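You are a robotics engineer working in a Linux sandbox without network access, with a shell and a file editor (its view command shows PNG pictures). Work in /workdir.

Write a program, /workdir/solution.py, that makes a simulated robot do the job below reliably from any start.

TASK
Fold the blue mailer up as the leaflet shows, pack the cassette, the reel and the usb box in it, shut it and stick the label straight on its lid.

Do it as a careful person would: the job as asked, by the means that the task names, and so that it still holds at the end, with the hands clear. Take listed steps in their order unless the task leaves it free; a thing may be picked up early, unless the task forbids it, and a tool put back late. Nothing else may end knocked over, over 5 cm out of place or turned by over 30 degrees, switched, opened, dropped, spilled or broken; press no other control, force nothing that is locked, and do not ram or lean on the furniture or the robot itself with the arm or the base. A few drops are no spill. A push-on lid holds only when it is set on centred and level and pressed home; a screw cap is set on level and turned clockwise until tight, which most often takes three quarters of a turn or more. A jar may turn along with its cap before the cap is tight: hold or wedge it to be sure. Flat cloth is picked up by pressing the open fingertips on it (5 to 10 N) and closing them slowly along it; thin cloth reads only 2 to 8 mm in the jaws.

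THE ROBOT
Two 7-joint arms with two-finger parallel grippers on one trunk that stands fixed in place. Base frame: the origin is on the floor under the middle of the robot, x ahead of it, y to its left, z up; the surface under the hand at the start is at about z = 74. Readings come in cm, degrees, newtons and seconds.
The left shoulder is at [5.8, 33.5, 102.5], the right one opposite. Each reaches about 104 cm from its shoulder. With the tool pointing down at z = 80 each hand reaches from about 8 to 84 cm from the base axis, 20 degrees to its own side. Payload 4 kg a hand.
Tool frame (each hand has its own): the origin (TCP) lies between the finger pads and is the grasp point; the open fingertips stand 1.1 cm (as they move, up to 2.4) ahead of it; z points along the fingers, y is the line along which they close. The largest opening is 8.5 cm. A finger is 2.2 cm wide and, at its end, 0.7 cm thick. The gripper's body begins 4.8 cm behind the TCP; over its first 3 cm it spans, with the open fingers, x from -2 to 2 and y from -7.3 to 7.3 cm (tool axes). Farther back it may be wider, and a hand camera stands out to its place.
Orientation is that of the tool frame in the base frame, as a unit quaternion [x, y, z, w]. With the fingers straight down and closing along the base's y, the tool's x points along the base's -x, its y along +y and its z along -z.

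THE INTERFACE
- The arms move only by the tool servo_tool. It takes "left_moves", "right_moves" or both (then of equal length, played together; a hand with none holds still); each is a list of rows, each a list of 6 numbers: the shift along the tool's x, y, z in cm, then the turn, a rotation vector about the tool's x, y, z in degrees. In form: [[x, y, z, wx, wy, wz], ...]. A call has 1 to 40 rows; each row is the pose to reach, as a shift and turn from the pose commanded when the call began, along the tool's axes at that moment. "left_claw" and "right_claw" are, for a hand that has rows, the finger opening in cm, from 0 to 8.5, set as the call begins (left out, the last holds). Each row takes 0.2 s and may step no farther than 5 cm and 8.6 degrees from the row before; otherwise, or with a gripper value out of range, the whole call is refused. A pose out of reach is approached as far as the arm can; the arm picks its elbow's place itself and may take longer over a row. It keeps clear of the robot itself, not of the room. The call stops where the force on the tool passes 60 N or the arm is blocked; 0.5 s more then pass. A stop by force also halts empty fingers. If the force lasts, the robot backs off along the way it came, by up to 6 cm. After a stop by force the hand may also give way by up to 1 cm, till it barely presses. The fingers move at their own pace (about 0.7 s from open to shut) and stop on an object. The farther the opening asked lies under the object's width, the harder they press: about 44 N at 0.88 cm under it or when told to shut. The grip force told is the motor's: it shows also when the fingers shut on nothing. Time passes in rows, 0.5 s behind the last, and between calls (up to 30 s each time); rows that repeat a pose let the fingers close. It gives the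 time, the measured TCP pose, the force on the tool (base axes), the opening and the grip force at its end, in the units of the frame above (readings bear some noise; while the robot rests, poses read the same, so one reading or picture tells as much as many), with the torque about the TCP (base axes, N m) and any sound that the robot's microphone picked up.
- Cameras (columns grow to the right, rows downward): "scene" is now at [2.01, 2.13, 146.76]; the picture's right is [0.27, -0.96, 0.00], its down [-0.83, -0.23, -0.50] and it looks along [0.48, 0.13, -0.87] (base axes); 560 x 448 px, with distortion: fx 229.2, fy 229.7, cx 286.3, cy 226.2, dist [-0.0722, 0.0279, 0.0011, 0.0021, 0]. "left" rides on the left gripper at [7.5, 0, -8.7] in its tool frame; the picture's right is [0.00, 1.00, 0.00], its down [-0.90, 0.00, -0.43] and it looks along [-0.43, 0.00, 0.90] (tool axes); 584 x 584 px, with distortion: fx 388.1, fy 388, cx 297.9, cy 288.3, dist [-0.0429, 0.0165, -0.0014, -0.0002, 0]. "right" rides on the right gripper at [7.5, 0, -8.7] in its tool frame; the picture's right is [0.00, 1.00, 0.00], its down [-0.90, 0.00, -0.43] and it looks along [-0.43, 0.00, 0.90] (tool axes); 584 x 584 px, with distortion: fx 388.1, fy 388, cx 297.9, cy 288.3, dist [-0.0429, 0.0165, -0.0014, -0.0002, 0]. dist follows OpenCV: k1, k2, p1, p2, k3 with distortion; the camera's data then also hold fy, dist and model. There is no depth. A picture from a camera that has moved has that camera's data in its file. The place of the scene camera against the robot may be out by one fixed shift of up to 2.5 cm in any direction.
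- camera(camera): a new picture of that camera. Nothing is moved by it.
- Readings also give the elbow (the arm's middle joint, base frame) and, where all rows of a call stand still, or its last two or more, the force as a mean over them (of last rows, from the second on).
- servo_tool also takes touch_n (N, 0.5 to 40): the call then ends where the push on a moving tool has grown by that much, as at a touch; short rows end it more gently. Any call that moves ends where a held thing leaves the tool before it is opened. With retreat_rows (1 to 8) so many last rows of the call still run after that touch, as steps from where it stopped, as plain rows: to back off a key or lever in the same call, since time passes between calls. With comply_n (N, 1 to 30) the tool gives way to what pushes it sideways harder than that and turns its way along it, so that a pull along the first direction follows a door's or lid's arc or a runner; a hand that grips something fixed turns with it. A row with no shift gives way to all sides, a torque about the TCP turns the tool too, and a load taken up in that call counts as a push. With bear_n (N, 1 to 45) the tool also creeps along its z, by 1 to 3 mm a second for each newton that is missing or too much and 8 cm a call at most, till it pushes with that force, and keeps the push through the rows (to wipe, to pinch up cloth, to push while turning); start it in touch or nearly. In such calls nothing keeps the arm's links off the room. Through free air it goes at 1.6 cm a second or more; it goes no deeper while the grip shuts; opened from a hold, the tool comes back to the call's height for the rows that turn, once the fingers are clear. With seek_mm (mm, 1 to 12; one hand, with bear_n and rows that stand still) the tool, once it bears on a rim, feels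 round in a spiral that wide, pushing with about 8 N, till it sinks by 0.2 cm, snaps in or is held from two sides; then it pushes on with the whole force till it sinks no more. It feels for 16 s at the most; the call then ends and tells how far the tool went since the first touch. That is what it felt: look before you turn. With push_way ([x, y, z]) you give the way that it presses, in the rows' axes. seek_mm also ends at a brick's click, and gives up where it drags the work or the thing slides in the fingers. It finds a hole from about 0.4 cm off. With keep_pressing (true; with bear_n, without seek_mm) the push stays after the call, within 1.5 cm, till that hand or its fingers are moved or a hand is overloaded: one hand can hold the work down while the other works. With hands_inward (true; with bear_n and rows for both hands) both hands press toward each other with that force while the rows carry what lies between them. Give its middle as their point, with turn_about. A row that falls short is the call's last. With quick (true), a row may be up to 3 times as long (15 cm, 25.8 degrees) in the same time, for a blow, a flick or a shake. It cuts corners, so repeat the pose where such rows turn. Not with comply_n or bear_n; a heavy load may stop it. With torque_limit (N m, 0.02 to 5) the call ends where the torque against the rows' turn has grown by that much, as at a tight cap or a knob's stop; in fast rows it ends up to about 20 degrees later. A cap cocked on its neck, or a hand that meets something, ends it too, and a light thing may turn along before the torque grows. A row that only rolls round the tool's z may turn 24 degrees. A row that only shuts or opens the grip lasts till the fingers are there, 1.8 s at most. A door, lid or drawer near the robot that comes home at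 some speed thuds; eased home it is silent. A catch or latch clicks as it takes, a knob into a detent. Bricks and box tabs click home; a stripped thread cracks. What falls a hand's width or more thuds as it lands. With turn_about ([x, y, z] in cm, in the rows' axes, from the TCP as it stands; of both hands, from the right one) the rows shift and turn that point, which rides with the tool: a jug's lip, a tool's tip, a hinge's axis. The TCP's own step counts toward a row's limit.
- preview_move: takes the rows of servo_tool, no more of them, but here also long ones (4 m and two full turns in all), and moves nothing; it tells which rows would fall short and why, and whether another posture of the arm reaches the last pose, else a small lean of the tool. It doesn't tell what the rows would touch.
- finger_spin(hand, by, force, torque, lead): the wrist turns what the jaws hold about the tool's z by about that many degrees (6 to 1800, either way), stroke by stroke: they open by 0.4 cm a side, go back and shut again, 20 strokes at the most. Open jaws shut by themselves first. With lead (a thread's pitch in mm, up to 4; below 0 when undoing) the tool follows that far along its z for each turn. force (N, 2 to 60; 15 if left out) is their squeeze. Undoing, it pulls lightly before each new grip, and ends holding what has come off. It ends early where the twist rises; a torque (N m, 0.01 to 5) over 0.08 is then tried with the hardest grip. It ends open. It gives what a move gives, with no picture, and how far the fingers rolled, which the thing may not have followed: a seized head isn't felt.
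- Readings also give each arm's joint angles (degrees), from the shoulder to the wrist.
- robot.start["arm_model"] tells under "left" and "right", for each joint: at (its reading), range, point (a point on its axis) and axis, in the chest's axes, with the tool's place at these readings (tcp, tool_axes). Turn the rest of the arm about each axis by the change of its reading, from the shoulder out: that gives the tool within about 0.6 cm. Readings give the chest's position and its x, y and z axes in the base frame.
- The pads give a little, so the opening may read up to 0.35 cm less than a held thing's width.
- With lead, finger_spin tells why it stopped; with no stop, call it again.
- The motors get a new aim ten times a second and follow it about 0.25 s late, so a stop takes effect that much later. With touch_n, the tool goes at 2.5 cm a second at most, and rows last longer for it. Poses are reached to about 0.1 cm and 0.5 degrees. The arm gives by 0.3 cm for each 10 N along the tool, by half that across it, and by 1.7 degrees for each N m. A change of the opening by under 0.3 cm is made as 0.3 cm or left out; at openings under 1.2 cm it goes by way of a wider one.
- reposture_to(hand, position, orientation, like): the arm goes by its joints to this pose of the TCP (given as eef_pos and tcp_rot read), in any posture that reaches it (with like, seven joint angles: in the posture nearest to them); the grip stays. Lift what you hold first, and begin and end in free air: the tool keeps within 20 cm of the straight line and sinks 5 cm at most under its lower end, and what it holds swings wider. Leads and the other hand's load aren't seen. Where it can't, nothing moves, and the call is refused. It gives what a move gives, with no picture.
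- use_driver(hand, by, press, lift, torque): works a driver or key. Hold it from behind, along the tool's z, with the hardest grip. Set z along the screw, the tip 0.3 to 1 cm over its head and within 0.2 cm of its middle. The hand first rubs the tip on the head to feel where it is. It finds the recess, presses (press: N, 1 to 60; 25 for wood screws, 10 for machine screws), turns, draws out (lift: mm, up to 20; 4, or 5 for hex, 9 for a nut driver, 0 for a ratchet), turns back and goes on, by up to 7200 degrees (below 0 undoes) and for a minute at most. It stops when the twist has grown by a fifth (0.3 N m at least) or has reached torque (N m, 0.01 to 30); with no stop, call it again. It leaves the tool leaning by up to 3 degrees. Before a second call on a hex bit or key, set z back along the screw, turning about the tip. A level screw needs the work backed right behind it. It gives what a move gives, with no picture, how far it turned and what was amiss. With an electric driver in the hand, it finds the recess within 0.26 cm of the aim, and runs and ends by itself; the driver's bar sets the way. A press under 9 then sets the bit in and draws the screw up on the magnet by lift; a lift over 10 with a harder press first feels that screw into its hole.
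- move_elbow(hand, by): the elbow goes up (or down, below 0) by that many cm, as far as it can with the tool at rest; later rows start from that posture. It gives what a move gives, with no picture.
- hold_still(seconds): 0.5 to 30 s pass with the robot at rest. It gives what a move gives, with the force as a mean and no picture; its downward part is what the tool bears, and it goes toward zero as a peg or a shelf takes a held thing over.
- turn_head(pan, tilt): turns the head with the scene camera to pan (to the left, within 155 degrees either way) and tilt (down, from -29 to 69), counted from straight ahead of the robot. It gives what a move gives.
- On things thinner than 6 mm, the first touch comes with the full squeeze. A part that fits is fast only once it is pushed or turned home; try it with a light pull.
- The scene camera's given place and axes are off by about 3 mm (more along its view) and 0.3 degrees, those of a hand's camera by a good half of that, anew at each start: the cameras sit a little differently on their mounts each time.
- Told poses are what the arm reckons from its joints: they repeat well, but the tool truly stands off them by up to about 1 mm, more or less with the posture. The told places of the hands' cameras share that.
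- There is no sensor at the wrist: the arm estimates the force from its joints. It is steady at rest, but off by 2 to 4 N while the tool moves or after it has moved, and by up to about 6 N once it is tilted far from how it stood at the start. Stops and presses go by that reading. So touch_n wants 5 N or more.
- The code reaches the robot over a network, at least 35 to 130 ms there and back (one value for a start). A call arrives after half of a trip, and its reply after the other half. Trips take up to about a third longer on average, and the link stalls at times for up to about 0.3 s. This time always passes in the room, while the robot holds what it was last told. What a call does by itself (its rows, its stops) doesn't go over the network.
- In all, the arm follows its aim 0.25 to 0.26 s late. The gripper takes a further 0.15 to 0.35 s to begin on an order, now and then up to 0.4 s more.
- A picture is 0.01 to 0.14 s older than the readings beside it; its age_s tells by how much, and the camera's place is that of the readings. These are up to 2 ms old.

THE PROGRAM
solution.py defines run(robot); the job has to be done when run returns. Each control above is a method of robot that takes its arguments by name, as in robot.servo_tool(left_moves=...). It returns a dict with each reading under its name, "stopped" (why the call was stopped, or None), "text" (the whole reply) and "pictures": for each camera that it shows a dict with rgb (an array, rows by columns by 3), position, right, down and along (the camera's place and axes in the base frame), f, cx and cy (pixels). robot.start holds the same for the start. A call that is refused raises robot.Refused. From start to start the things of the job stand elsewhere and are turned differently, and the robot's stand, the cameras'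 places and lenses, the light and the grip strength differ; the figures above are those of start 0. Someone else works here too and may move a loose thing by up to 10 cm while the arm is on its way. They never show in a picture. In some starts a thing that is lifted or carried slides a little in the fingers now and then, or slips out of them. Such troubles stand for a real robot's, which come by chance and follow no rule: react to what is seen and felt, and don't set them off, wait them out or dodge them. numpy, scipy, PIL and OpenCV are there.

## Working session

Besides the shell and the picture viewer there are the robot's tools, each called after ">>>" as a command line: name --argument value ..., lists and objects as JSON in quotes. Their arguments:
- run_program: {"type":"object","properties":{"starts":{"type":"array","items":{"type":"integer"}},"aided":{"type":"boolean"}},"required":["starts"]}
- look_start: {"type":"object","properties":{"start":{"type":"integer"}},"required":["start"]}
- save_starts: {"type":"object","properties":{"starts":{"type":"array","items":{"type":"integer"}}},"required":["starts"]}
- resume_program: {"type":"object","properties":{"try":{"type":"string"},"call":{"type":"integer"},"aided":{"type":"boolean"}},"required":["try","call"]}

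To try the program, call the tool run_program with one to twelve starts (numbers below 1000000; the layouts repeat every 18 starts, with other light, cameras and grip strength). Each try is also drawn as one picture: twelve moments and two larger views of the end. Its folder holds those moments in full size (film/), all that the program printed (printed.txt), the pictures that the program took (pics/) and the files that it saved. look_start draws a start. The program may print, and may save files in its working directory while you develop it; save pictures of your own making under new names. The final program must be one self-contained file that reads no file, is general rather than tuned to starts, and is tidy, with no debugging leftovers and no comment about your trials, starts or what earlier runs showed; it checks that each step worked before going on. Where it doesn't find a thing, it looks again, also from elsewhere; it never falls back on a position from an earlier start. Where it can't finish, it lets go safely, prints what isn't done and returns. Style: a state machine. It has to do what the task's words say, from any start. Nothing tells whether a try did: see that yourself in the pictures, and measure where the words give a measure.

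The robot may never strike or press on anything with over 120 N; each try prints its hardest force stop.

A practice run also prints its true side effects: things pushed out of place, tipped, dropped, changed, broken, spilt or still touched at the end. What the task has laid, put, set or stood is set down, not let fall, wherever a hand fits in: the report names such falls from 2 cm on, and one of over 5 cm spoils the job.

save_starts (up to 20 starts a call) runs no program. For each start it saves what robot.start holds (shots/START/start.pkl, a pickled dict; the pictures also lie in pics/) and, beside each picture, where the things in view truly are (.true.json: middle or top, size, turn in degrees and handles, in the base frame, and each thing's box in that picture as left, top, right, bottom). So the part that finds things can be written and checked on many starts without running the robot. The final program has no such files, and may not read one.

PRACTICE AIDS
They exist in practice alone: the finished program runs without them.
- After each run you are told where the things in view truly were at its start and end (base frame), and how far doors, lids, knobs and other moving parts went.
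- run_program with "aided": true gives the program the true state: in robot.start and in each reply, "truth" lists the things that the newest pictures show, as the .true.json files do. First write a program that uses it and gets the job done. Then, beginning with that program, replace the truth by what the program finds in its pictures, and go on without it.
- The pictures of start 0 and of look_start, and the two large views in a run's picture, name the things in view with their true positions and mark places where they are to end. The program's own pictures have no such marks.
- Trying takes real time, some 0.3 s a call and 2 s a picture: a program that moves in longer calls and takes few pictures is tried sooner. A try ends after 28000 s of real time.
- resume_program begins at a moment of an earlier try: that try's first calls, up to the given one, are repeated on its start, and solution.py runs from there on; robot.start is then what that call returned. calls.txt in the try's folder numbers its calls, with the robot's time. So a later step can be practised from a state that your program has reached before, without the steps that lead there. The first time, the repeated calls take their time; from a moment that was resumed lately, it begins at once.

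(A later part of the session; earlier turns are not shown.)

```bash
cd /workdir/src; cat a_base.py b_hands.py c_mailer.py
```

```text
import math
import re
from collections import Counter

import numpy as np
import cv2
from scipy.spatial.transform import Rotation as Rot

TABLE = 74.0
SIDE = {'left': -1, 'right': 1}
CAM_AT = np.array([7.5, 0, -8.7])
CAM_AXES = np.array([[0, 1, 0], [-0.9023, 0, -0.4311], [-0.4311, 0, 0.9023]]).T
UP = np.array([0, 0, 1.0])
JOINT_STIFFNESS = np.array([115e3] * 4 + [60e3] * 3)
TOOL_GIVE = np.diag([0.015, 0.015, 0.03])


class Failed(Exception):
    """A step that did not work."""


def vec(*v):
    return np.array(v, float)


def unit(v):
    v = np.asarray(v, float)
    return v / np.linalg.norm(v)


def wrap(a, about=0.0, period=360.0):
    return (a - about + period / 2) % period - period / 2 + about


def turn(axis, deg):
    return cv2.Rodrigues(np.asarray(axis, float) * math.radians(deg))[0]


def heading(deg):
    return vec(math.cos(math.radians(deg)), math.sin(math.radians(deg)), 0)


def tool(lean_x, lean_y, camera):
    """Tool axes: the wrist leans toward +x and +y by these degrees, the camera stands at that heading."""
    return turn((-lean_y, lean_x, 0), 1) @ turn(UP, camera) @ np.diag([1.0, -1, -1])


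def facing(way, camera):
    """Tool axes with the fingers along this way and the camera on that side."""
    z = unit(way)
    x = unit(camera - (camera @ z) * z)
    return np.array([x, np.cross(z, x), z]).T


def untool(R, hand):
    """The arguments of tool() for these axes, with the heading in the range that this wrist can turn through."""
    up = -R[:, 2]
    size = math.hypot(up[0], up[1])
    lean = up[:2] / max(size, 1e-9) * math.degrees(math.atan2(size, up[2]))
    x = turn((-lean[1], lean[0], 0), -1) @ R[:, 0]
    return vec(*lean, wrap(math.degrees(math.atan2(x[1], x[0])), 60 * SIDE[hand]))


def tip_length(opening):
    """How far the fingertips stand ahead of the TCP."""
    return math.sqrt(5.715 ** 2 - (opening / 2 - 0.53) ** 2) - 3.3


def corner(R, way, opening=0.0):
    """The point of the fingertips, in tool axes, that lies farthest along a direction."""
    d = np.clip(8 * R.T @ way, -1, 1)
    return vec(1.1 * d[0], (opening / 2 + 0.7) * d[1], tip_length(opening))


def ramp(x, xs, ys):
    return float(np.interp(x, xs, ys))


def other(hand):
    return 'left' if hand == 'right' else 'right'


def gripper_balls(pose, opening):
    """Balls (x, y, z, radius) that cover a gripper with its camera, some 0.6 cm too large."""
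    w = opening / 2
    finger = (w + 0.4, 1.4, 1.4), (w + 0.5, -0.3, 1.6), (w + 1.3, -2.4, 2.2), (w / 2 + 2.8, -4.6, 2.6), (4.4, -7, 3)
    shape = np.array([(0, s * y, z, r) for s in (-1, 1) for y, z, r in finger] + [(0, 0, z, 4.8) for z in range(-9, -30, -4)]
                     + [(8.3, 0, -9.7, 2.8), (5, 2, -15, 4), (5, -2, -15, 4)])
    return np.c_[shape[:, :3] @ pose[1].T + pose[0], shape[:, 3]]


def arm_span(hand, pose):
    """From the wrist's centre to the shoulder, with the tool at this pose."""
    return vec(5.8, -33.5 * SIDE[hand], 102.5) - pose[0] + 31 * pose[1][:, 2]


def in_reach(hand, pose):
    """The pose, leaning about its fingertips by as little as the arm needs to get there."""
    p, R = pose
    tip = p + 2 * R[:, 2]
    for _ in range(80):
        span = arm_span(hand, (p, R))
        size = np.linalg.norm(span)
        if 27.5 < size < 72.2:
            break
        R = turn(unit(np.cross(span, R[:, 2])), math.copysign(0.3, size - 50)) @ R
        p = tip - 2 * R[:, 2]
    return p, R


def viewing(hand, target, distance, lean, camera):
    """A pose in reach in which the hand's camera has the target in the part of its picture that the fingers leave free."""
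    lean = vec(*lean)
    for _ in range(40):
        R = tool(*lean, camera)
        p = target - R @ (CAM_AT + distance * vec(-0.26, 0, 0.966))
        span = arm_span(hand, (p, R))
        size = np.linalg.norm(span)
        if 30 < size < 69:
            break
        lean += unit(span[:2]) * np.sign(size - 50)
    return p, R


class Hands:
    """Moves the arms along poses (position, axes) given in the base frame."""

    def __init__(self, robot):
        self.robot = robot
        self.last = dict(robot.start)
        self.aim = {h: self.pose(h) for h in SIDE}
        self.carrying, self.heard = False, ''

    def pose(self, hand):
        return vec(*self.last[hand + '_eef_pos']), Rot.from_quat(self.last[hand + '_tcp_rot']).as_matrix()

    def force(self, hand):
        return vec(*self.last[hand + '_wrist_force'])

    def opening(self, hand):
        return self.last[hand + '_gripper_width']

    def lag(self, hand):
        return self.pose(hand)[0] - self.aim[hand][0]

    def softness(self, hand):
        """The matrix that takes a force on the fingertips to how far they give."""
        model = self.robot.start['arm_model'][hand]
        R, t, points, axes = np.eye(3), np.zeros(3), [], []
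        for now, then, point, axis in zip(self.last[hand + '_joint angles'], model['at'], model['point'], model['axis']):
            points.append(R @ point + t)
            axes.append(R @ axis)
            E = turn(unit(axis), now - then)
            R, t = R @ E, t + R @ (point - E @ point)
        J = np.cross(axes, R @ model['tcp'] + t - np.array(points)).T
        axes = self.aim[hand][1]
        return J @ np.diag(1 / JOINT_STIFFNESS) @ J.T + axes @ TOOL_GIVE @ axes.T

    def load(self, hand):
        """The force on the tool, told from how far it stands off its aim."""
        return np.linalg.solve(self.softness(hand), self.lag(hand))

    def pushing(self, hand, pose, force):
        """The aim that makes the tool, stopped at this pose, push with this force."""
        return pose[0] + self.softness(hand) @ force, pose[1]

    def rows(self, hand, poses, step):
        """Steps through the poses, turning by lean and heading so that the wrist keeps within its range."""
        out = [self.aim[hand]]
        for p1, R1 in poses:
            (p0, R0), n = out[-1], 1
            a0, a1 = untool(R0, hand), untool(R1, hand)
            while True:
                leg = out[-1:] + [in_reach(hand, (p0 + (p1 - p0) * k / n, tool(*(a0 + (a1 - a0) * k / n)))) for k in range(1, n + 1)]
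                worst = max(max(np.linalg.norm(q - p) / min(step, 4.8), np.linalg.norm(cv2.Rodrigues(R.T @ S)[0]) / 0.14) for (p, R), (q, S) in zip(leg, leg[1:]))
                if worst < 1.001 and n >= abs(a1[2] - a0[2]) / 8 or n > 150:
                    break
                n = max(n + 1, math.ceil(n * min(worst, 3) - 0.01))
            out += leg[1:]
        return out[1:]

    def move(self, paths, claws=None, step=4.0, rest=0, **how):
        """Runs each hand through its poses; returns why it stopped early, or None."""
        rows = {h: self.rows(h, poses, step) for h, poses in paths.items()}
        n = max(map(len, rows.values())) + rest
        rows = {h: r + r[-1:] * (n - len(r)) for h, r in rows.items()}
        claws = {h + '_claw': float(w) for h, w in (claws or {}).items() if w is not None}
        while n:
            size = min(n, 40)
            for h, r in rows.items():
                for k in range(1, size):
                    if np.trace(self.aim[h][1].T @ r[k][1]) < -0.8:
                        size = k
                        break
            args = {}
            for h, r in rows.items():
                p0, R0 = self.aim[h]
                args[h + '_moves'] = [[*map(float, R0.T @ (p - p0)), *map(float, Rot.from_matrix(R0.T @ R).as_rotvec(degrees=True))]
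                                      for p, R in r[:size]]
            self.last.update(self.robot.servo_tool(**args, **claws, **how))
            self.heard += ' '.join(re.findall('heard.*', self.last['text']))
            why = self.last['stopped'] or ('out of reach' if 'out of reach' in self.last['text'] else None)
            slid = why and re.search(r'row (\d+).*held thing left', why)
            if slid and not self.carrying:
                size, why = int(slid[1]) - 1, None
            for h in rows:
                self.aim[h] = self.pose(h) if why or slid else rows[h][size - 1]
                rows[h] = rows[h][size:]
            if why:
                return why
            n, claws = n - size, {}
        return None

    def go(self, hand, *poses, claw=None, **how):
        why = self.move({hand: poses}, {hand: claw}, **how)
        if why:
            raise Failed(f'the {hand} hand was stopped: {why}')

    def both(self, left, right, claws=(None, None), **how):
        why = self.move({'left': left, 'right': right}, dict(zip(SIDE, claws)), **how)
        if why:
            raise Failed(f'the hands were stopped: {why}')

    def raised(self, hand, height):
        """The present aim, moved straight up to at least this height over the table."""
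        p, R = self.aim[hand]
        return vec(p[0], p[1], max(p[2], TABLE + height)), R

    def reposture(self, hand, pose, joints):
        """Takes the arm to a pose, by its joints if they stand far from these."""
        if abs(vec(*self.last[hand + '_joint angles']) - joints).max() > 60:
            self.last.update(self.robot.reposture_to(hand=hand, position=pose[0].tolist(), orientation=Rot.from_matrix(pose[1]).as_quat().tolist(), like=joints))
            self.aim[hand] = self.pose(hand)
        self.go(hand, pose)

    def wait(self, seconds):
        self.last.update(self.robot.hold_still(seconds=seconds))

    def balls(self, hand):
        """Balls (x, y, z, radius) that cover the gripper and the arm."""
        p, R = self.pose(hand)
        arm = np.linspace(p - 31 * R[:, 2], vec(*self.last[hand + '_elbow']), 9)
        return np.vstack([gripper_balls((p, R), self.opening(hand)), np.c_[arm, np.full(9, 7.0)]])

    def picture(self, camera):
        self.last.update(self.robot.camera(camera=camera))
        return self.last['pictures'][camera]


CARD = 0.3


def mailer_panels():
    """The blank as name: (parent, point on the crease, its axis, outline). X runs along the box, Y toward the lid."""
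    def strip(x, y0, y1):
        return [(-x, y0), (x, y0), (x, y1), (-x, y1)]
    tuck = [(7.8, 23.06), (7.8, 26.6), (7.5, 27.75), (6.65, 28.6), (5.5, 28.9)]
    panels = {'base': (None, (0, 5.65), (-1, 0), strip(9.32, -5.65, 5.65)),
              'front': ('base', (0, -5.65), (-1, 0), strip(9.1, -12.12, -5.65)),
              'back': ('base', (0, 5.65), (1, 0), strip(9.1, 5.65, 12.14)),
              'lid': ('back', (0, 12.14), (1, 0), strip(8.18, 12.14, 23.06)),
              'tuck': ('lid', (0, 23.06), (1, 0), tuck + [(-x, y) for x, y in tuck[::-1]])}
    ear = [(9.0, 6.0), (14.2, 6.0), (14.2, 10.35), (11.7, 11.75), (9.0, 11.9)]
    sides = {'outer': ('base', [(9.32, -5.8), (15.83, -5.8), (15.83, 5.8), (9.32, 5.8)]),
             'top': ('outer', [(15.83, -5.35), (16.5, -5.35), (16.5, 5.35), (15.83, 5.35)]),
             'inner': ('top', [(16.5, -5.33), (22.7, -5.05), (22.7, 5.05), (16.5, 5.33)]),
             'back ear': ('back', ear),
             'front ear': ('front', [(x, -y) for x, y in ear]),
             'wing': ('lid', [(8.18, 12.3), (9.6, 12.7), (11.0, 13.65), (12.4, 15.1), (13.75, 17.05), (13.75, 20.4), (8.18, 22.35)])}
    for hand, s in SIDE.items():
        for name, (parent, outline) in sides.items():
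            panels[f'{hand} {name}'] = (f'{hand} {parent}' if parent in sides else parent, (s * outline[0][0], 0), (0, -s),
                                        [(s * x, y) for x, y in outline])
    return {name: (parent, vec(*at, CARD / 2), vec(*axis, 0), np.array(outline, float))
            for name, (parent, at, axis, outline) in panels.items()}


PANELS = mailer_panels()


class Mailer:
    """Where the mailer lies and how far each crease is folded."""

    def __init__(self, x, y, yaw, folds=None):
        self.x, self.y, self.yaw = x, y, yaw
        self.folds = {name: 0.0 for name in PANELS}
        self.folds.update(folds or {})
        self.known = None

    def folded(self, folds):
        return Mailer(self.x, self.y, self.yaw, {**self.folds, **folds})

    def frames(self):
        """For each panel, the axes and origin that take a point of the flat blank to where the panel now has it."""
        if self.known is None:
            done = {None: (turn(UP, self.yaw), vec(self.x, self.y, TABLE))}
            for name, (parent, at, axis, _) in PANELS.items():
                (R0, t0), R = done[parent], turn(axis, self.folds[name])
                done[name] = R0 @ R, t0 + R0 @ (at - R @ at)
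            self.known = tuple(map(np.array, zip(*list(done.values())[1:])))
        return self.known

    def frame(self, panel='base'):
        return tuple(part[list(PANELS).index(panel)] for part in self.frames())

    def point(self, x, y, z=0.0, panel='base'):
        R, t = self.frame(panel)
        return R @ vec(x, y, z) + t

    def tool(self, lean_x, lean_y, camera=-90):
        return turn(UP, self.yaw) @ tool(lean_x, lean_y, camera)

    def tip_at(self, x, y, z, R, opening=0.0):
        """The pose with the lowest point of the fingertips at this place of the mailer's frame."""
        return self.point(x, y, z) - R @ corner(R, -UP, opening), R

    def way(self, x, y, z=0.0):
        return turn(UP, self.yaw) @ vec(x, y, z)

    def face_push(self, panel, x, y, R, gap=0.0, tip=None):
        """The pose in which the fingertips touch the panel's outer face at this point of the blank."""
        if tip is None:
            tip = corner(R, self.frame(panel)[0][:, 2])
        return self.point(x, y, -gap, panel) - R @ tip, R

    def edge_push(self, panel, x, y, along, R, overlap, gap=0.0, opening=0.0):
        """The pose in which the panel's edge lies on the side of the shut fingers, this far up from their tips.

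        Where the tips would then pass through the panel, they touch its face instead."""
        P = self.frame(panel)[0]
        edge, inward, z = self.point(x, y, 0, panel), P[:, 2], R[:, 2]
        outward = P @ vec(along[1], -along[0], 0)
        toward = unit(np.cross(P @ vec(*along, 0), z))
        toward *= np.sign(toward @ (inward - outward))
        depth = z @ inward
        if depth > 0:
            z, toward = unit(z - depth * inward), inward
        return edge + overlap * z - gap * toward - R @ corner(R, toward, opening), R
```

```bash
cd /workdir/src; cat d_sight.py e_table.py
```

```text
class View:
    """One picture, with its camera and the balls that stand for the arms at that moment."""

    def __init__(self, camera, picture, balls, trims):
        self.camera, self.balls, self.trims = camera, balls, trims
        self.rgb = cv2.GaussianBlur(picture['rgb'].astype(np.float32), (0, 0), 0.6)
        red, blue = self.rgb[..., 0], self.rgb[..., 2]
        self.blue = np.clip(((blue - red) / (blue + red + 25) - 0.15) / 0.2, 0, 1)
        self.told = vec(*picture['position'])
        self.axes = np.array([picture['right'], picture['down'], picture['along']], float).T
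        self.focal = vec(picture['f'], picture.get('fy', picture['f']))
        self.middle = vec(picture['cx'], picture['cy'])
        self.dist = picture.get('dist', [0] * 5)

    @property
    def eye(self):
        return self.told + self.axes @ self.trims[self.camera][:3]

    def rays(self, points):
        d = (points - self.eye) @ (self.axes @ turn(self.trims[self.camera][3:6], 1))
        return np.clip(d[..., :2] / np.maximum(d[..., 2:], 0.1), -2, 2)

    def pixels(self, points):
        x, y = np.moveaxis(self.rays(points), -1, 0)
        k1, k2, p1, p2, k3 = self.dist
        r = x * x + y * y
        bent = np.stack([x * k + 2 * p1 * x * y + p2 * (r + 2 * x * x), y * k + p1 * (r + 2 * y * y) + 2 * p2 * x * y], -1)
        return bent * self.focal + self.middle

    def shows(self, points):
        """Which points lie in the picture with no part of the robot before them."""
        uv = self.pixels(points)
        inside = ((uv > 5) & (uv < vec(*self.blue.shape[::-1]) - 6)).all(-1)
        if self.camera != 'scene':
            inside &= self.rays(points)[..., 1] < 0.06
        d, c = points - self.eye, self.balls[:, :3] - self.eye
        length = np.linalg.norm(d, axis=-1, keepdims=True)
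        along = d / length @ c.T
        nearest = np.clip(along, 0, length)
        return inside & ((c * c).sum(1) - 2 * along * nearest + nearest ** 2 > self.balls[:, 3] ** 2).all(-1)

    def plan(self, image, grid):
        """The image as it falls on these points."""
        return sample(image, self.pixels(grid))


def sample(image, uv):
    flat = uv.reshape(-1, uv.shape[-2], 2).astype(np.float32)
    parts = [cv2.remap(image, flat[k:k + 30000], None, cv2.INTER_LINEAR) for k in range(0, len(flat), 30000)]
    return np.concatenate(parts).reshape(uv.shape[:-1] + image.shape[2:])


def along_outline(outline, spacing):
    """Evenly spread points of a convex outline and the outward normals there."""
    points, normals = [], []
    for a, b in zip(outline, np.roll(outline, -1, 0)):
        n = max(1, round(np.linalg.norm(b - a) / spacing))
        normal = unit((b[1] - a[1], a[0] - b[0]))
        points += [a + (b - a) * (k + 0.5) / n for k in range(n)]
        normals += [normal * np.sign(normal @ (a - outline.mean(0)))] * n
    return np.array(points), np.array(normals)


def depth_in(outline, points):
    """How far points lie inside a convex outline (below 0: outside)."""
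    at, normals = along_outline(outline, 1e3)
    return ((at * normals).sum(1) - points[..., :2] @ normals.T).min(-1)


def mailer_edges():
    """Points along all the panels' borders: panel, place, outward normal, and the crease they lie on ('' for none)."""
    rows = []
    for k, (name, (_, _, _, outline)) in enumerate(PANELS.items()):
        for p, n in zip(*along_outline(outline, 0.8)):
            crease = ''
            for part, (parent, _, _, shape) in PANELS.items():
                if (parent == name or part == PANELS[name][0]) and depth_in(shape, p + 0.15 * n) > 0:
                    crease = part if parent == name else name
            rows.append((k, (*p, 0), (*n, 0), crease))
    return tuple(map(np.array, zip(*rows)))


EDGE_PANEL, EDGE_AT, EDGE_OUT, EDGE_CREASE = mailer_edges()


def covered(frames, eye, points, slack):
    """Whether a panel lies on the way from the eye to each point, at least this far before it."""
    hit = np.zeros(len(points), bool)
    length = np.linalg.norm(points - eye, axis=1)
    for (R, t), (_, _, _, outline) in zip(zip(*frames), PANELS.values()):
        a, d = (eye - t) @ R, (points - eye) @ R
        k = (CARD / 2 - a[2]) / np.where(abs(d[:, 2]) < 1e-6, 1e-6, d[:, 2])
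        hit |= (k > 0) & ((1 - k) * length > slack) & (depth_in(outline, a + k[:, None] * d) > -0.12)
    return hit


class Contour:
    """The edges of the mailer that a view should show."""

    def __init__(self, mailer, view):
        self.view = view
        frames = mailer.frames()
        R = frames[0][EDGE_PANEL]
        turned = lambda v: np.einsum('nij,nj->ni', R, v)
        middle = turned(EDGE_AT + (0, 0, CARD / 2)) + frames[1][EDGE_PANEL]
        sight = middle - view.eye
        reach = np.linalg.norm(sight, axis=1)
        tangent = turned(np.cross(UP, EDGE_OUT))
        across = np.cross(tangent, sight / reach[:, None])
        size = np.linalg.norm(across, axis=1)
        across *= (np.sign((across * turned(EDGE_OUT)).sum(1)) / np.maximum(size, 1e-6))[:, None]
        face = CARD / 2 * (1 + np.sign((across * R[:, :, 2]).sum(1)))
        points = middle + (face - CARD / 2)[:, None] * R[:, :, 2]
        bent = np.array([not c or abs(mailer.folds[c]) > 35 for c in EDGE_CREASE])
        rim = ~covered(frames, view.eye, points + 0.45 * across, -1e3)
        keep = (size > 0.25) & (bent | rim) & view.shows(points) & ~covered(frames, view.eye, points + 0.15 * across, 0.7)
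        self.panel, self.local = EDGE_PANEL[keep], (EDGE_AT + face[:, None] * UP)[keep]
        self.points, self.across, self.rim, self.size = points[keep], across[keep], rim[keep], size[keep]
        self.uv = view.pixels(self.points)
        step = (view.pixels(self.points + 0.1 * self.across) - self.uv) * 10
        line = view.pixels(self.points + 0.1 * tangent[keep]) - self.uv
        normal = line[:, ::-1] * (1, -1) / np.linalg.norm(line, axis=1, keepdims=True)
        scale = (step * normal).sum(1)
        self.normal, self.scale = normal * np.sign(scale)[:, None], abs(scale)

    def shifts(self, mailer):
        """How far, in cm across the line of sight, each edge point would move with the mailer standing so."""
        R, t = mailer.frames()
        uv = self.view.pixels(np.einsum('nij,nj->ni', R[self.panel], self.local) + t[self.panel])
        return ((uv - self.uv) * self.normal).sum(1) / self.scale + self.view.trims[self.view.camera][6]

    def measure(self, reach):
        """Where the picture has each edge, in cm outward, and how much that counts."""
        pitch = 0.12 if self.view.camera == 'scene' else 0.05
        n, side = round(reach / pitch), 5
        s = np.arange(-n - side, n + side + 1) * pitch
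        uv = self.uv[:, None] + s[:, None] * (self.normal * self.scale[:, None])[:, None]
        rgb, blue = sample(self.view.rgb, uv), sample(self.view.blue, uv)
        at = lambda a, k: a[:, side + k:a.shape[1] - side + k]
        slope = np.linalg.norm(rgb[:, 3:] - rgb[:, :-3], axis=2)
        before, here, after = (slope[:, side - 2 + k:side - 1 + k + 2 * n] + slope[:, side - 1 + k:side + k + 2 * n] for k in (-1, 0, 1))
        contrast = np.linalg.norm(at(rgb, 3) - at(rgb, -3), axis=2) / (np.maximum(at(rgb, 3), at(rgb, -3)).max(2) + 30)
        inner = np.maximum(at(blue, -side), at(blue, -3))
        worth = np.where(self.rim[:, None], 1 - at(blue, side), 0.4) * inner * np.clip(contrast / 0.3, 0, 1) ** 2
        worth *= (here >= before) & (here > after)
        places = s[side:-side] + pitch * np.clip((after - before) / (4 * here - 2 * before - 2 * after + 1e-6), -0.5, 0.5)
        best = (worth * np.exp(-0.5 * (places / (0.6 * reach)) ** 2)).argmax(1)
        rows = np.arange(len(best))
        return places[rows, best], worth[rows, best] * self.size


def fit_mailer(views, mailer, loose, spread=(1.0, 1.0, 3.0), calibrate=False):
    """Fits the mailer's place and the folds named in loose (name: spread) to the edges in the views.

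    With calibrate, the cameras' trims are fitted too. Returns the mailer and the share of its outline that was found."""
    trims = views[0].trims
    cameras = sorted({v.camera for v in views}) if calibrate else []
    first = np.concatenate([(mailer.x, mailer.y, mailer.yaw), [mailer.folds[n] for n in loose], np.zeros(7 * len(cameras))])
    sigma = np.concatenate([spread, list(loose.values()), *[TRIM_SPREAD[c] for c in cameras]])
    x = np.concatenate([first[:3 + len(loose)], *[trims[c] for c in cameras]])

    def state(x):
        trims.update(zip(cameras, x[3 + len(loose):].reshape(-1, 7)))
        return Mailer(*x[:3], {**mailer.folds, **dict(zip(loose, x[3:]))})
    for reach in (1.6, 1.2, 0.8, 0.6, 0.45, 0.35):
        contours = [Contour(state(x), v) for v in views]
        found, worth = map(np.concatenate, zip(*[c.measure(reach) for c in contours]))
        rim = np.concatenate([c.rim for c in contours])
        noise = np.concatenate([np.full(len(c.rim), 0.5 if c.view.camera == 'scene' else 0.3) for c in contours])
        shifts = lambda m: np.concatenate([c.shifts(m) for c in contours])
        now = shifts(state(x))
        J = np.array([(shifts(state(x + 0.01 * e)) - now) / 0.01 for e in np.eye(len(x))]).T
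        dx = np.zeros(len(x))
        for _ in range(5):
            miss = found - now - J @ dx
            w = worth * (rim | (reach < 1)) / noise ** 2 / (1 + (miss / (0.35 * reach)) ** 2)
            dx = np.linalg.solve(J.T * w @ J + np.diag(sigma ** -2.0), J.T @ (w * (found - now)) + (first - x) / sigma ** 2)
        x = x + dx
    return state(x), float(np.mean(((worth > 0.15) & (abs(miss) < 0.25))[rim])) if rim.any() else 0.0


def search_mailer(view, mailer, xs, ys, yaws, margin):
    """The place among these at which the mailer's outline best parts blue from not blue."""
    best = -np.inf, mailer
    shifts = np.stack(np.meshgrid(xs - mailer.x, ys - mailer.y, [0.0], indexing='ij'), -1).reshape(-1, 1, 3)
    for yaw in yaws:
        c = Contour(Mailer(mailer.x, mailer.y, yaw, mailer.folds), view)
        some = np.flatnonzero(c.rim)[::2]
        if len(some) > 10:
            inner, outer = (view.plan(view.blue, c.points[some] + k * c.across[some] + shifts) for k in (-margin, margin))
            score = (inner - outer).mean(1)
            if score.max() > best[0]:
                dx, dy, _ = shifts[score.argmax(), 0]
                best = score.max(), Mailer(mailer.x + dx, mailer.y + dy, yaw, mailer.folds)
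    return best[1]


def find_mailer(views, guess, changed):
    """The mailer as the views show it, from a guess in which the folds named in changed may be far off."""
    loose = {name: 12.0 if name in changed else 4.0 for name, fold in guess.folds.items() if fold or name in changed}
    mailer, share = fit_mailer(views, guess, loose)
    return mailer


TRIM_SPREAD = {'scene': (1.5, 1.5, 1.5, 0.3, 0.3, 0.3, 0.1), **{h: (0.17, 0.17, 0.25, 0.17, 0.17, 0.17, 0.03) for h in SIDE}}


CELL = 0.5
GRID = np.stack(np.meshgrid(np.arange(12, 102, CELL), np.arange(-68, 60, CELL), [TABLE], indexing='ij'), -1)[:, :, 0]


def disc(radius):
    n = 2 * round(radius / CELL) + 1
    return cv2.getStructuringElement(cv2.MORPH_ELLIPSE, (n, n))


def morph(mask, how, radius):
    return cv2.morphologyEx(mask.astype(np.uint8), how, disc(radius)) > 0


def rectangle(length, width):
    return np.array([(-1, -1), (1, -1), (1, 1), (-1, 1)]) * (length / 2, width / 2)


ITEM_HEIGHT = 1.6
ITEMS = {'usb box': rectangle(8.0, 4.2), 'cassette': rectangle(7.4, 5.2),
         'reel': np.array([2.7 * heading(a)[:2] for a in range(0, 360, 20)])}
LABEL = rectangle(10.0, 9.1)
LABEL_HEIGHT = 7.5
FEEDER = rectangle(12.0, 14.2) + (0, 2.5)


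def edge_map(view, patch, blur):
    """The edges that a view shows on a level patch: their doubled direction, with a length from 0 to 1."""
    soft = cv2.GaussianBlur(np.sqrt(view.plan(view.rgb, patch)), (0, 0), blur)
    gx, gy = (cv2.Sobel(soft, cv2.CV_32F, *d) * blur for d in ((1, 0), (0, 1)))
    form = np.stack([(gx * gx - gy * gy).sum(2), 2 * (gx * gy).sum(2)], -1)
    size = np.linalg.norm(form, axis=2, keepdims=True) + 1e-6
    seen = cv2.resize(view.shows(patch[::8, ::8]).astype(np.float32), soft.shape[:2])[..., None]
    peak = cv2.dilate(size, np.ones((5, 5), np.uint8))[..., None]
    return form / (peak + 6) * (peak / (peak + 100)) ** 0.25 * seen


def fit_slab(views, outline, thickness, near, reach, yaws):
    """Where about this point of its top face a slab best lies on the views' edges: middle, turn and score."""
    at, out = (np.c_[a, np.zeros(len(a))] for a in along_outline(outline, 0.6))
    size = reach + 3 + np.linalg.norm(outline, axis=1).max()
    span = np.arange(-size, size, 0.1)
    patch = np.stack(np.meshgrid(span, span, [0.0]), -1)[:, :, 0] + near
    middle, yaw = np.zeros(3), 0
    for blur, half, step, turns in ((2.0, reach, 0.3, yaws), (1.0, 0.4, 0.1, range(-5, 6)), (1.0, 0.1, 0.033, np.arange(-1, 1.1, 0.25))):
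        maps = [edge_map(view, patch, blur) for view in views]
        offsets = np.arange(-half, half + 1e-6, step)
        places = middle + np.stack(np.meshgrid(offsets, offsets, [0.0]), -1).reshape(-1, 3)
        best = []
        for a in yaw + np.asarray(turns, float):
            R, score = turn(UP, a), 0
            nx, ny, _ = (normals := out @ R.T).T
            for view, edges in zip(views, maps):
                read = lambda points: sample(edges, ((places[:, None] + points)[..., :2] + size) / 0.1)
                along = lambda e: np.maximum(e[..., 0] * (nx * nx - ny * ny) + e[..., 1] * 2 * nx * ny, 0)
                top = at @ R.T
                back = (view.eye - near - middle - top) * thickness / (view.eye[2] - near[2] + thickness)
                rim = top + back * ((back * normals).sum(1, keepdims=True) > 0)
                score += (0.75 * along(read(rim)) + 0.25 * along(read(top)) - 0.5 * along(read(rim + (0.3 + 0.3 * blur) * normals))).mean(1)
            best.append((score.max() / len(views), a, score.argmax()))
        score, yaw, k = max(best)
        middle = places[k]
    return near + middle, yaw, float(score)


def footprint(mailer):
    """Which points of the table the flat blank covers."""
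    R, t = mailer.frame()
    return np.any([depth_in(outline, (GRID - t) @ R) > -0.3 for *_, outline in PANELS.values()], 0)


def fit_item(views, name, near, reach):
    return fit_slab(views, ITEMS[name], ITEM_HEIGHT, near, reach, [0] if name == 'reel' else range(0, 180, 6))


class Table:
    """The table's borders and the large things on it, found around the flat blank."""

    def __init__(self, view, mailer):
        blank = footprint(mailer)
        self.around = morph(blank, cv2.MORPH_DILATE, 5) & ~morph(blank, cv2.MORPH_DILATE, 1.5)
        bare, blue, dim = self.colours(view)
        x, y = GRID[..., 0], GRID[..., 1]
        top = morph(bare, cv2.MORPH_OPEN, 1) | blank
        self.near = x[np.argmax(top[:, abs(y[0] - mailer.y) < 30].mean(1) > 0.5), 0] + 1
        self.right = y[0, np.argmax(top[(x[:, 0] > self.near) & (x[:, 0] < self.near + 40)].mean(0) > 0.5)] + 0.3
        fence = blue & (dim > 0.3) & ~blank
        self.far = x[np.argmax(fence[:, (y[0] > self.right + 2) & (y[0] < self.right + 40)].mean(1) > 0.6), 0] - 0.3
        self.inside = (x > self.near + 1) & (x < self.far - 1.2) & (y > self.right + 0.5)
        taken = self.patches(~bare & ~(blank & blue))
        _, part, stats, _ = cv2.connectedComponentsWithStats(taken.astype(np.uint8))
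        self.large = taken & ((stats[part, 4] * CELL ** 2 > 170) | (stats[part, 0] + stats[part, 2] == len(y[0])))
        self.label = self.label_place(view)
        if self.label:
            R, middle = turn(UP, self.label[1]), self.label[0]
            feeder = depth_in(FEEDER, (GRID - middle) @ R) > 0
            self.large |= feeder | (taken & np.isin(part, part[feeder]) & (y > y[feeder].min()))

    def places(self):
        """Where the mailer is best worked on: flat, and once its right side is done."""
        left, x = GRID[self.large][:, 1].min(), min(max(47, self.near + 14.5), self.far - 29.6)
        y = ramp(x, (44, 47), (-3, -1))
        return Mailer(x, min(y, left - 26.5), -90), Mailer(max(47.5, self.near + 9.5), min(y, left - 35), -90)

    def colours(self, view, level=GRID):
        """Where the view shows bare table, where blue, and how much dimmer than the table it is."""
        tone, blue = np.log(view.plan(view.rgb, level) + 8), view.plan(view.blue, level) > 0.7
        change = np.median(np.log(view.plan(view.rgb, GRID)[self.around] + 8), 0) - tone
        paler, dim = change @ (-1, 1, 0), change[..., 1]
        gap = np.percentile(paler[(paler > 0.04) & (dim < 0.5) & ~blue], 25)
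        return (paler < 0.6 * gap) & (dim < 0.9) & ~blue, blue, dim

    def patches(self, mask):
        return morph(morph(morph(mask & self.inside, cv2.MORPH_OPEN, 0.5), cv2.MORPH_CLOSE, 1), cv2.MORPH_OPEN, 1)

    def label_place(self, view):
        """The middle and turn of the label, a patch of white with the feeder's dark top behind it, or None."""
        level = GRID + LABEL_HEIGHT * UP
        bare, blue, dim = self.colours(view, level)
        paper, dark = (~bare & ~blue & (dim < 0.35)).astype(np.float32), (dim > 0.7).astype(np.float32)
        score = cv2.blur(paper, (15, 15)) * cv2.dilate(cv2.blur(dark, (13, 5), anchor=(6, 0)), np.ones((15, 9), np.uint8), anchor=(4, 0))
        score -= cv2.blur(paper, (41, 41))
        score[~self.inside | (GRID[..., 0] > self.far - 20)] = 0
        fits = []
        for _ in range(3):
            near = level.reshape(-1, 3)[score.argmax()]
            fits.append(fit_slab([view], LABEL, 0, near, 4, range(-134, -45, 4)))
            score[np.linalg.norm(level - near, axis=2) < 7] = 0
        middle, yaw, score = max(fits, key=lambda fit: fit[2])
        return (middle, yaw) if score > 0.3 else None

    def spots(self, view, mailer):
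        """The places where small things lie, the plainest first."""
        bare, blue, _ = self.colours(view)
        small = self.patches(~bare & ~blue) & ~morph(self.large, cv2.MORPH_DILATE, 2)
        if mailer.folds['back'] > 45:
            small[small] = ~covered(mailer.frames(), view.eye, GRID[small], -1e3)
        mass, spots = cv2.GaussianBlur(small.astype(np.float32), (0, 0), 1.8 / CELL), []
        while mass.max() > 0.33 and len(spots) < 7:
            spots.append(GRID.reshape(-1, 3)[mass.argmax()])
            mass[np.linalg.norm(GRID - spots[-1], axis=2) < 5.5] = 0
        return spots
```

```bash
cd /workdir/src; cat f_plan.py g_body.py
```

```text
def blank_gaps(zones=()):
    """For points in the mailer's frame, on a grid 0.25 cm fine: how far they lie from the flat blank and these zones."""
    free = np.ones((480, 480), np.uint8)
    for outline in [panel[3] for panel in PANELS.values()] + list(zones):
        cv2.fillPoly(free, [np.round(outline * 4 + 240).astype(np.int32)], 0)
    return cv2.distanceTransform(free, cv2.DIST_L2, 5) / 4


PIVOT = vec(0, 5.5, 0)
NOOK = vec(15.1, 7.05, 0)
NOOKS = [NOOK * (a, b, 1) for a in (-1, 1) for b in (-1, 1)]
SWEPT = blank_gaps([rectangle(4, 4.4) + nook[:2] for nook in NOOKS])
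WORKED = blank_gaps([rectangle(66, 7), rectangle(36, 20), rectangle(15, 7) + (14, 25), rectangle(18, 6) + (0, -14)])
AROUND_BOX = rectangle(37, 20) + (0, 2)


def gaps(shape, path, points):
    """How near each point comes to the blank along a path, given as rows of the pivot's x and y and the yaw."""
    a = np.radians(path[:, 2:])
    dx, dy = points[:, 0] - path[:, :1], points[:, 1] - path[:, 1:2]
    local = np.stack([np.cos(a) * dx + np.sin(a) * dy, np.cos(a) * dy - np.sin(a) * dx], -1) + PIVOT[:2]
    i, j = np.moveaxis(np.clip(np.round(local * 4).astype(int) + 240, 0, 479), -1, 0)
    return shape[j, i].min(0)


def work_gaps(places, points):
    """How far points lie from where the hands work, on the flat blank at the first place and on the box at the second."""
    R, t = places[1].frame()
    return np.minimum(gaps(WORKED, pivot_of(places[0])[None], points), -depth_in(AROUND_BOX, (points[:, :2] - t[:2]) @ R[:2, :2]))


def pivot_of(mailer):
    return vec(*mailer.point(*PIVOT)[:2], mailer.yaw)


def mailer_at(pivot):
    return Mailer(*(pivot[:2] - (turn(UP, pivot[2]) @ PIVOT)[:2]), pivot[2])


def rim_of(name, middle, yaw):
    """Points along an item's border as it lies on the table."""
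    return along_outline(ITEMS[name], 1.0)[0] @ turn(UP, yaw)[:2, :2].T + middle[:2]


def stroke(path):
    """The nook for the right hand (the left takes the opposite one) with which the hands get farthest along a path, and how far."""
    best = 0, NOOK
    c, s = np.cos(np.radians(path[:, 2])), np.sin(np.radians(path[:, 2]))
    for nook in NOOKS:
        good, ys = True, []
        for hand, side in SIDE.items():
            X, Y, _ = side * nook - PIVOT
            x, y = path[:, 0] + c * X - s * Y, path[:, 1] + s * X + c * Y
            span = np.hypot(x - 5.8, y + 33.5 * side)
            good &= (span > 29.5) & (span < 71.5)
            ys.append(y)
        good &= (ys[0] - ys[1] > 8) & (abs(wrap(path[:, 2] - 90 * np.sign(nook[1]), 90) - 90) < 118)
        best = max(best, (int(np.argmin(np.r_[good, False])), nook), key=lambda pair: pair[0])
    return best


def plan_slide(mailer, goal, table, items):
    """A path that shifts, turns and shifts the flat blank to the goal, and the items that lie in its way."""
    start, end = pivot_of(mailer), pivot_of(goal)
    fence = np.c_[np.full(80, table.far), table.right + np.arange(80)]
    fixed = np.vstack([GRID[table.large & ~morph(table.large, cv2.MORPH_ERODE, 0.5)][::2, :2], fence])
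    room = np.minimum(gaps(SWEPT, np.array([start, end]), fixed) - 0.3, 1.0)
    spots = [start[:2], end[:2]] + [(x, y) for x in np.arange(table.near + 16, table.far - 20, 2) for y in np.arange(table.right + 18, 12, 2)]
    angle = wrap(end[2] - start[2])
    plans = []
    for spot in spots:
        for by in [angle] + [angle - math.copysign(360, angle)] * int(abs(angle) > 100):
            corners = [start, vec(*spot, start[2]), vec(*spot, start[2] + by), vec(*end[:2], start[2] + by)]
            legs = [np.linspace(a, b, math.ceil(np.linalg.norm((b - a) * (1, 1, 0.4)) / 1.2) + 1)[1:] for a, b in zip(corners, corners[1:])]
            path = np.vstack([start, *legs])
            done = strokes = 0
            while done < len(path) - 1 and strokes < 4:
                done, strokes = done + max(stroke(path[done:])[0] - 1, 0), strokes + 1
            if done == len(path) - 1:
                hit = [name for name, item in items.items() if gaps(SWEPT, path, rim_of(name, *item)).min() < 0.8]
                plans.append((len(path) + 15 * strokes + 25 * len(hit) + 300 * (room - gaps(SWEPT, path, fixed)).clip(0).max(), path, hit))
    if not plans:
        raise Failed('no way was found to turn the blank')
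    return min(plans, key=lambda plan: plan[0])[1:]


def parking_places(name, path, places, table, items):
    """The middles and turns with which an item lies out of the way of this path and of the work, the best first."""
    points = GRID[table.inside]
    room = np.min([gaps(SWEPT, path[::2], points), work_gaps(places, points) + 0.3, points[:, 1] - table.right + 0.3]
                  + [-depth_in(ITEMS[n], (points - middle) @ turn(UP, yaw)) - 1.2 for n, (middle, yaw) in items.items() if n != name], 0)
    clear = np.zeros(GRID.shape[:2], np.float32)
    clear[table.inside] = np.minimum(room, 2.0)
    found = []
    for yaw in 0, 90:
        size = np.ceil(abs(ITEMS[name] @ turn(UP, yaw)[:2, :2].T).max(0) / CELL).astype(int)
        least = cv2.erode(clear, np.ones(2 * size - 1, np.uint8))
        good = (least >= 1) & (GRID[..., 0] < table.far - 6) & (GRID[..., 1] < places[0].y)
        score = least[good] - 0.02 * np.linalg.norm(GRID[good] - items[name][0], axis=1)
        found += [(s, middle + ITEM_HEIGHT * UP, yaw) for s, middle in zip(score, GRID[good])]
    return [place[1:] for place in sorted(found, key=lambda place: -place[0])]


def clearance(pose, opening, solids):
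    """The least gap between a gripper and solids given as (middle, yaw, half sizes)."""
    balls = gripper_balls(pose, opening)
    gap = lambda middle, yaw, half: np.linalg.norm((abs((balls[:, :3] - middle) @ turn(UP, yaw)) - half).clip(0), axis=1)
    return min((gap(*solid) - balls[:, 3]).min() for solid in solids) + 0.6


def item_width(name):
    return float(np.ptp(ITEMS[name][:, 1]))


def holding(middle, yaw, pitch, roll, name):
    """The pose for the fingers on an item's long sides, with the camera at this yaw and the wrist pitched toward it."""
    R = turn(UP, yaw) @ tool(pitch, roll, 0)
    low = vec(middle[0], middle[1], middle[2] - ITEM_HEIGHT + 0.3 + 1.1 * abs(R[2, 0]) + 3 * abs(R[2, 1]))
    return low - tip_length(item_width(name)) * R[:, 2], R


def grasp_fault(name, middle, grasp, solids):
    """How badly the right hand gets at an item with this camera yaw, pitch and roll: under 20 where it can."""
    camera, pitch, roll = grasp
    p, R = holding(middle, *grasp, name)
    span = np.linalg.norm(arm_span('right', (p, R)))
    gap = min(clearance((p - up * R[:, 2], R), item_width(name) + 1.8, solids) for up in (0, 4, 8))
    twist = max(-60 - camera, camera - 215 + 0.8 * max(0, -20 - middle[1]))
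    return 20 * (max(0, 0.4 - gap) + max(0, abs(span - 50.5) - 20.5)) + 2 * max(0, twist) + abs(roll) + 0.3 * pitch + 0.02 * abs(camera - 150)


def best_grasp(name, middle, yaw, solids, pitches=(4, 11, 18, 25), rolls=(0, -7, 7), worst=30):
    """The camera's yaw, the pitch and the roll with which the right hand best takes an item, or None."""
    cameras = range(-30, 210, 30) if name == 'reel' else (wrap(yaw, 70), wrap(yaw + 180, 70))
    grasps = [(camera, pitch, roll) for camera in cameras for pitch in pitches for roll in rolls]
    fault, grasp = min((grasp_fault(name, middle, grasp, solids), grasp) for grasp in grasps)
    return grasp if fault < worst else None


LABEL_AT = vec(2.0, 0, 6.75)


def label_grip(middle, yaw, skew, roll=0.0, out=0.0):
    """The right hand's pose, from the side, with its fingertips on the near right corner of a label that lies so."""
    L = turn(UP, yaw)
    R = L @ turn((1, 0, 0), roll) @ turn(UP, skew) @ tool(80, 0, -90)
    return middle + L @ vec(3.6, -3.4, 0) - (tip_length(0) + out) * R[:, 2], R


HOME = {hand: (vec(42, -33 * s, TABLE + 34), tool(0, 0, 130 * s)) for hand, s in SIDE.items()}
HOME_JOINTS = [-16, 8, -18, 92, 2, 80, 127]
PACKING = {'usb box': (-2.2, 0), 'cassette': (1.8, 0), 'reel': (1.6, 1)}


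class Worker:
    """What the robot knows of the work, and the looks and small moves that the steps share."""

    def __init__(self, robot):
        self.hands = Hands(robot)
        self.trims = {camera: np.zeros(7) for camera in TRIM_SPREAD}
        self.mailer = self.table = self.places = self.scene = self.held = self.skew = None
        self.items, self.packed = {}, []

    def view(self, camera):
        b = self.hands
        return View(camera, b.picture(camera), np.vstack([b.balls(hand) for hand in SIDE if hand != camera]), self.trims)

    def go_home(self):
        b = self.hands
        b.both(*[[b.raised(hand, 24)] for hand in SIDE], (0, 0))
        for hand in SIDE:
            b.reposture(hand, HOME[hand], HOME_JOINTS)

    def look(self, expected=None):
        """Both hands stand back, and the mailer is found again. expected names the folds that may have changed."""
        b, guess = self.hands, self.mailer.folded(expected or {})
        flat = guess.folds['back'] < 45
        poses = [viewing(hand, guess.point(0, 5 * flat, 4), 36, (-4, -38 * s), 142 * s) for hand, s in SIDE.items()]
        b.both([poses[0]], [poses[1]], (0, 0), rest=1)
        self.mailer = find_mailer([self.view(camera) for camera in self.trims], guess, expected or {})

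    def find_items(self):
        """Looks for the items that are not yet packed, first from the head, then at each spot from the right hand."""
        b = self.hands
        self.go_home()
        self.scene, fits = self.view('scene'), []
        for spot in self.table.spots(self.scene, self.mailer):
            top = spot + (self.scene.eye - spot) * (1, 1, 0) / 80 + ITEM_HEIGHT * UP
            if all(np.linalg.norm(top - middle) > 3.5 or score < 0.2 for score, _, middle, _ in fits):
                pose = viewing('right', top, 30, (-11, 5), 150)
                b.go('right', b.raised('right', 26), (vec(*pose[0][:2], TABLE + 26), pose[1]), pose, rest=1)
                views = [self.scene, self.view('right')]
                for name in set(ITEMS) - set(self.packed):
                    middle, yaw, score = fit_item(views, name, top, 2.8)
                    fits.append((score, name, middle, yaw))
        b.go('right', b.raised('right', 26))
        self.items = {}
        for score, name, middle, yaw in sorted(fits, key=lambda fit: -fit[0]):
            if score > 0.14 and name not in self.items and all(np.linalg.norm(middle - m) > 3.5 for m, _ in self.items.values()):
                self.items[name] = middle, yaw

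    def solids(self, but):
        """What the right hand has to miss when it takes an item."""
        M = self.mailer
        solids = [(vec(self.table.far + 5, 0, TABLE), 0, vec(5, 200, 11.5))]
        solids += [(middle, yaw, vec(*ITEMS[name].max(0), 0)) for name, (middle, yaw) in self.items.items() if name != but]
        if M.folds['back'] > 45:
            solids += [(M.point(0, 0), M.yaw, vec(9.5, 5.8, 6.7)), (M.point(0, 7, 12), M.yaw, vec(13.8, 1.5, 5.5)), (M.point(0, 8, 20), M.yaw, vec(8, 1.5, 3.5))]
        return solids

    def beside(self, pose, height):
        """A pose at this height from which the right hand passes the standing box and the fence."""
        M, (p, R) = self.mailer, pose
        x, y, _ = (p - M.point(0, 0)) @ M.frame()[0]
        p = M.point(max(x, 23), y) if M.folds['back'] > 45 else p
        return vec(min(p[0], self.table.far - 11), p[1], TABLE + height + 2.4), R

    def take(self, name):
        """Checks that the item still lies where it did, and grips it. Returns the grasp's pitch and extra height."""
        b, width = self.hands, item_width(name)
        for looked in False, True:
            middle, yaw = self.items[name]
            grasp = best_grasp(name, middle, yaw, self.solids(name))
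            if not grasp:
                raise Failed(f'the {name} lies out of the fingers\' reach')
            p, R = holding(middle, *grasp, name)
            if not looked:
                high = vec(*p[:2], TABLE + 26), R
                b.go('right', self.beside(b.aim['right'], 20), self.beside(high, 20), (p - 12 * R[:, 2], R), claw=width + 1.8, rest=1)
                view = self.view('right')
                middle, yaw, _ = fit_item([self.scene, view], name, middle, 0.9)
                if fit_slab([view], ITEMS[name], ITEM_HEIGHT, middle, 0.3, [yaw])[2] < 0.1:
                    self.items = {}
                    raise Failed(f'the {name} is no longer where it was')
                self.items[name] = middle, yaw
        b.go('right', (p - 10 * R[:, 2], R), (p - 3 * R[:, 2], R))
        self.items.pop(name)
        b.go('right', (p, R), touch_n=12, step=1, rest=1)
        b.go('right', (p, R), claw=width - 0.3, rest=3)
        if abs(b.opening('right') - width) > 0.45 or b.last['right_grip_force'] < 8:
            raise Failed(f'the fingers did not get the {name}')
        self.held, b.carrying = name, True
        return grasp[1], 3 * abs(R[2, 1])

    def set_down(self, pose):
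        """Lowers the held item to this pose, or till it bears on something, and opens the fingers."""
        b = self.hands
        if b.move({'right': [pose]}, touch_n=10, step=0.7, rest=1) and b.opening('right') < item_width(self.held) - 1:
            raise Failed(f'the {self.held} slipped out of the fingers')
        short, b.carrying = b.aim['right'][0][2] - pose[0][2], False
        b.go('right', b.aim['right'], claw=item_width(self.held) + 0.8, rest=2)
        self.held = None
        return short

    def hold(self, hand, x, y, R, force=22, brace=(0, 0), via=()):
        """Presses the shut fingers on the card at this place of the mailer's frame."""
        b, M = self.hands, self.mailer
        on = M.tip_at(x, y, CARD, R)
        b.go(hand, *via, M.tip_at(x, y, 0.9, R), on, b.pushing(hand, on, -force / 2 * UP), b.pushing(hand, on, M.way(*brace, -force)), rest=1)

    def hold_tray(self, hand):
        M, s = self.mailer, SIDE[hand]
        R = M.tool(13 * s, -1, -90 - 45 * s)
        self.hold(hand, 2.8 * s, 0.3, R, via=[M.tip_at(5 * s, -3, 15, R), M.tip_at(3 * s, -0.7, 9, R), M.tip_at(2.8 * s, 0.1, 4, R)])

    def let_go(self, hand, *via):
        p, R = self.hands.pose(hand)
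        self.hands.go(hand, (p, R), (p + 1.5 * UP, R), *via)

    def leave_tray(self, hand):
        M, s, R = self.mailer, SIDE[hand], self.hands.aim[hand][1]
        self.let_go(hand, M.tip_at(3 * s, -0.7, 9, R), M.tip_at(6 * s, -3, 14, R), M.tip_at(14 * s, -4, 16, R))

    def floor(self, hand):
        """How much higher than reckoned the upright fingers, which press lightly, have met the table."""
        b = self.hands
        return float(np.clip(b.pose(hand)[0][2] - tip_length(0) - TABLE, -0.15, 0.15)) if b.load(hand)[2] > 2 else 0.0

    def pry(self, hand, edge, inward, force, angles):
        """Pushes the fingertips against a card's edge on the table and lifts it by friction along edge(angle)."""
        b = self.hands
        p, R = edge(0)
        b.go(hand, (p - 1.5 * inward + 1.5 * UP, R), (p - inward + 0.3 * UP, R), (p - inward - 0.22 * UP, R), rest=2)
        base = (self.floor(hand) - 0.05) * UP
        extra = base + b.softness(hand) @ (force * inward - 3 * UP)
        for _ in range(4):
            b.go(hand, (p + extra, R), step=0.7, rest=1)
            short = force + b.load(hand) @ inward
            if short < 2:
                break
            extra = extra + b.softness(hand) @ ((short + 1) * inward)
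        shift = (b.pose(hand)[0] - p) * (1, 1, 0) + base + b.softness(hand) @ (force * inward)
        b.go(hand, *[(edge(a)[0] + shift, R) for a in angles], rest=4)

    def wall_grip(self, hand, mailer, height=3.2):
        R = mailer.tool(0, -14)
        return mailer.point(8.98 * SIDE[hand], -2.4, height) - R[:, 2] * tip_length(1), R

    def grip_wall(self, hand):
        b, M = self.hands, self.mailer
        p, R = self.wall_grip(hand, M, 9)
        b.go(hand, (p + M.way(6 * SIDE[hand], -3, 3), R), (p, R), self.wall_grip(hand, M), claw=3.2, rest=1)
        b.go(hand, b.aim[hand], claw=0.3, rest=3)
        if not 0.5 < b.opening(hand) < 1.6:
            raise Failed(f'the {hand} hand did not get the side wall')

    def leave_wall(self, hand):
        b = self.hands
        p, R = b.aim[hand]
        b.go(hand, (p, R), claw=3, rest=2)
        b.go(hand, (p - 6 * R[:, 2], R), (p - 6 * R[:, 2] + self.mailer.way(10 * SIDE[hand], -2, 4), R))

    def off_place(self, goal, slack):
        M = self.mailer
        return max(abs(M.x - goal.x), abs(M.y - goal.y), abs(wrap(M.yaw - goal.yaw)) / 4) > slack

    def shift(self, hand, goal):
        """Takes the tray to the goal by a finished side wall."""
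        b = self.hands
        self.grip_wall(hand)
        b.go(hand, self.wall_grip(hand, goal, 3.25), step=1.5, rest=1)
        self.mailer = goal
        self.leave_wall(hand)
        self.look()

    def back_off(self):
        """After a trouble: sets down what is held, frees both hands and lifts them clear."""
        b = self.hands
        b.aim = {hand: b.pose(hand) for hand in SIDE}
        b.carrying, self.held = False, None
        for hand in sorted(SIDE, key=lambda hand: b.force(hand)[2]):
            p, R = b.aim[hand]
            if b.last[hand + '_grip_force'] > 5 and b.opening(hand) > 0.2:
                b.move({hand: [(p, R)]}, {hand: min(8.5, b.opening(hand) + 1.5)}, rest=3)
            if p[2] < TABLE + 22:
                b.move({hand: [(p - 7 * R[:, 2], R)]}, step=2)
                b.move({hand: [b.raised(hand, 26)]})
```

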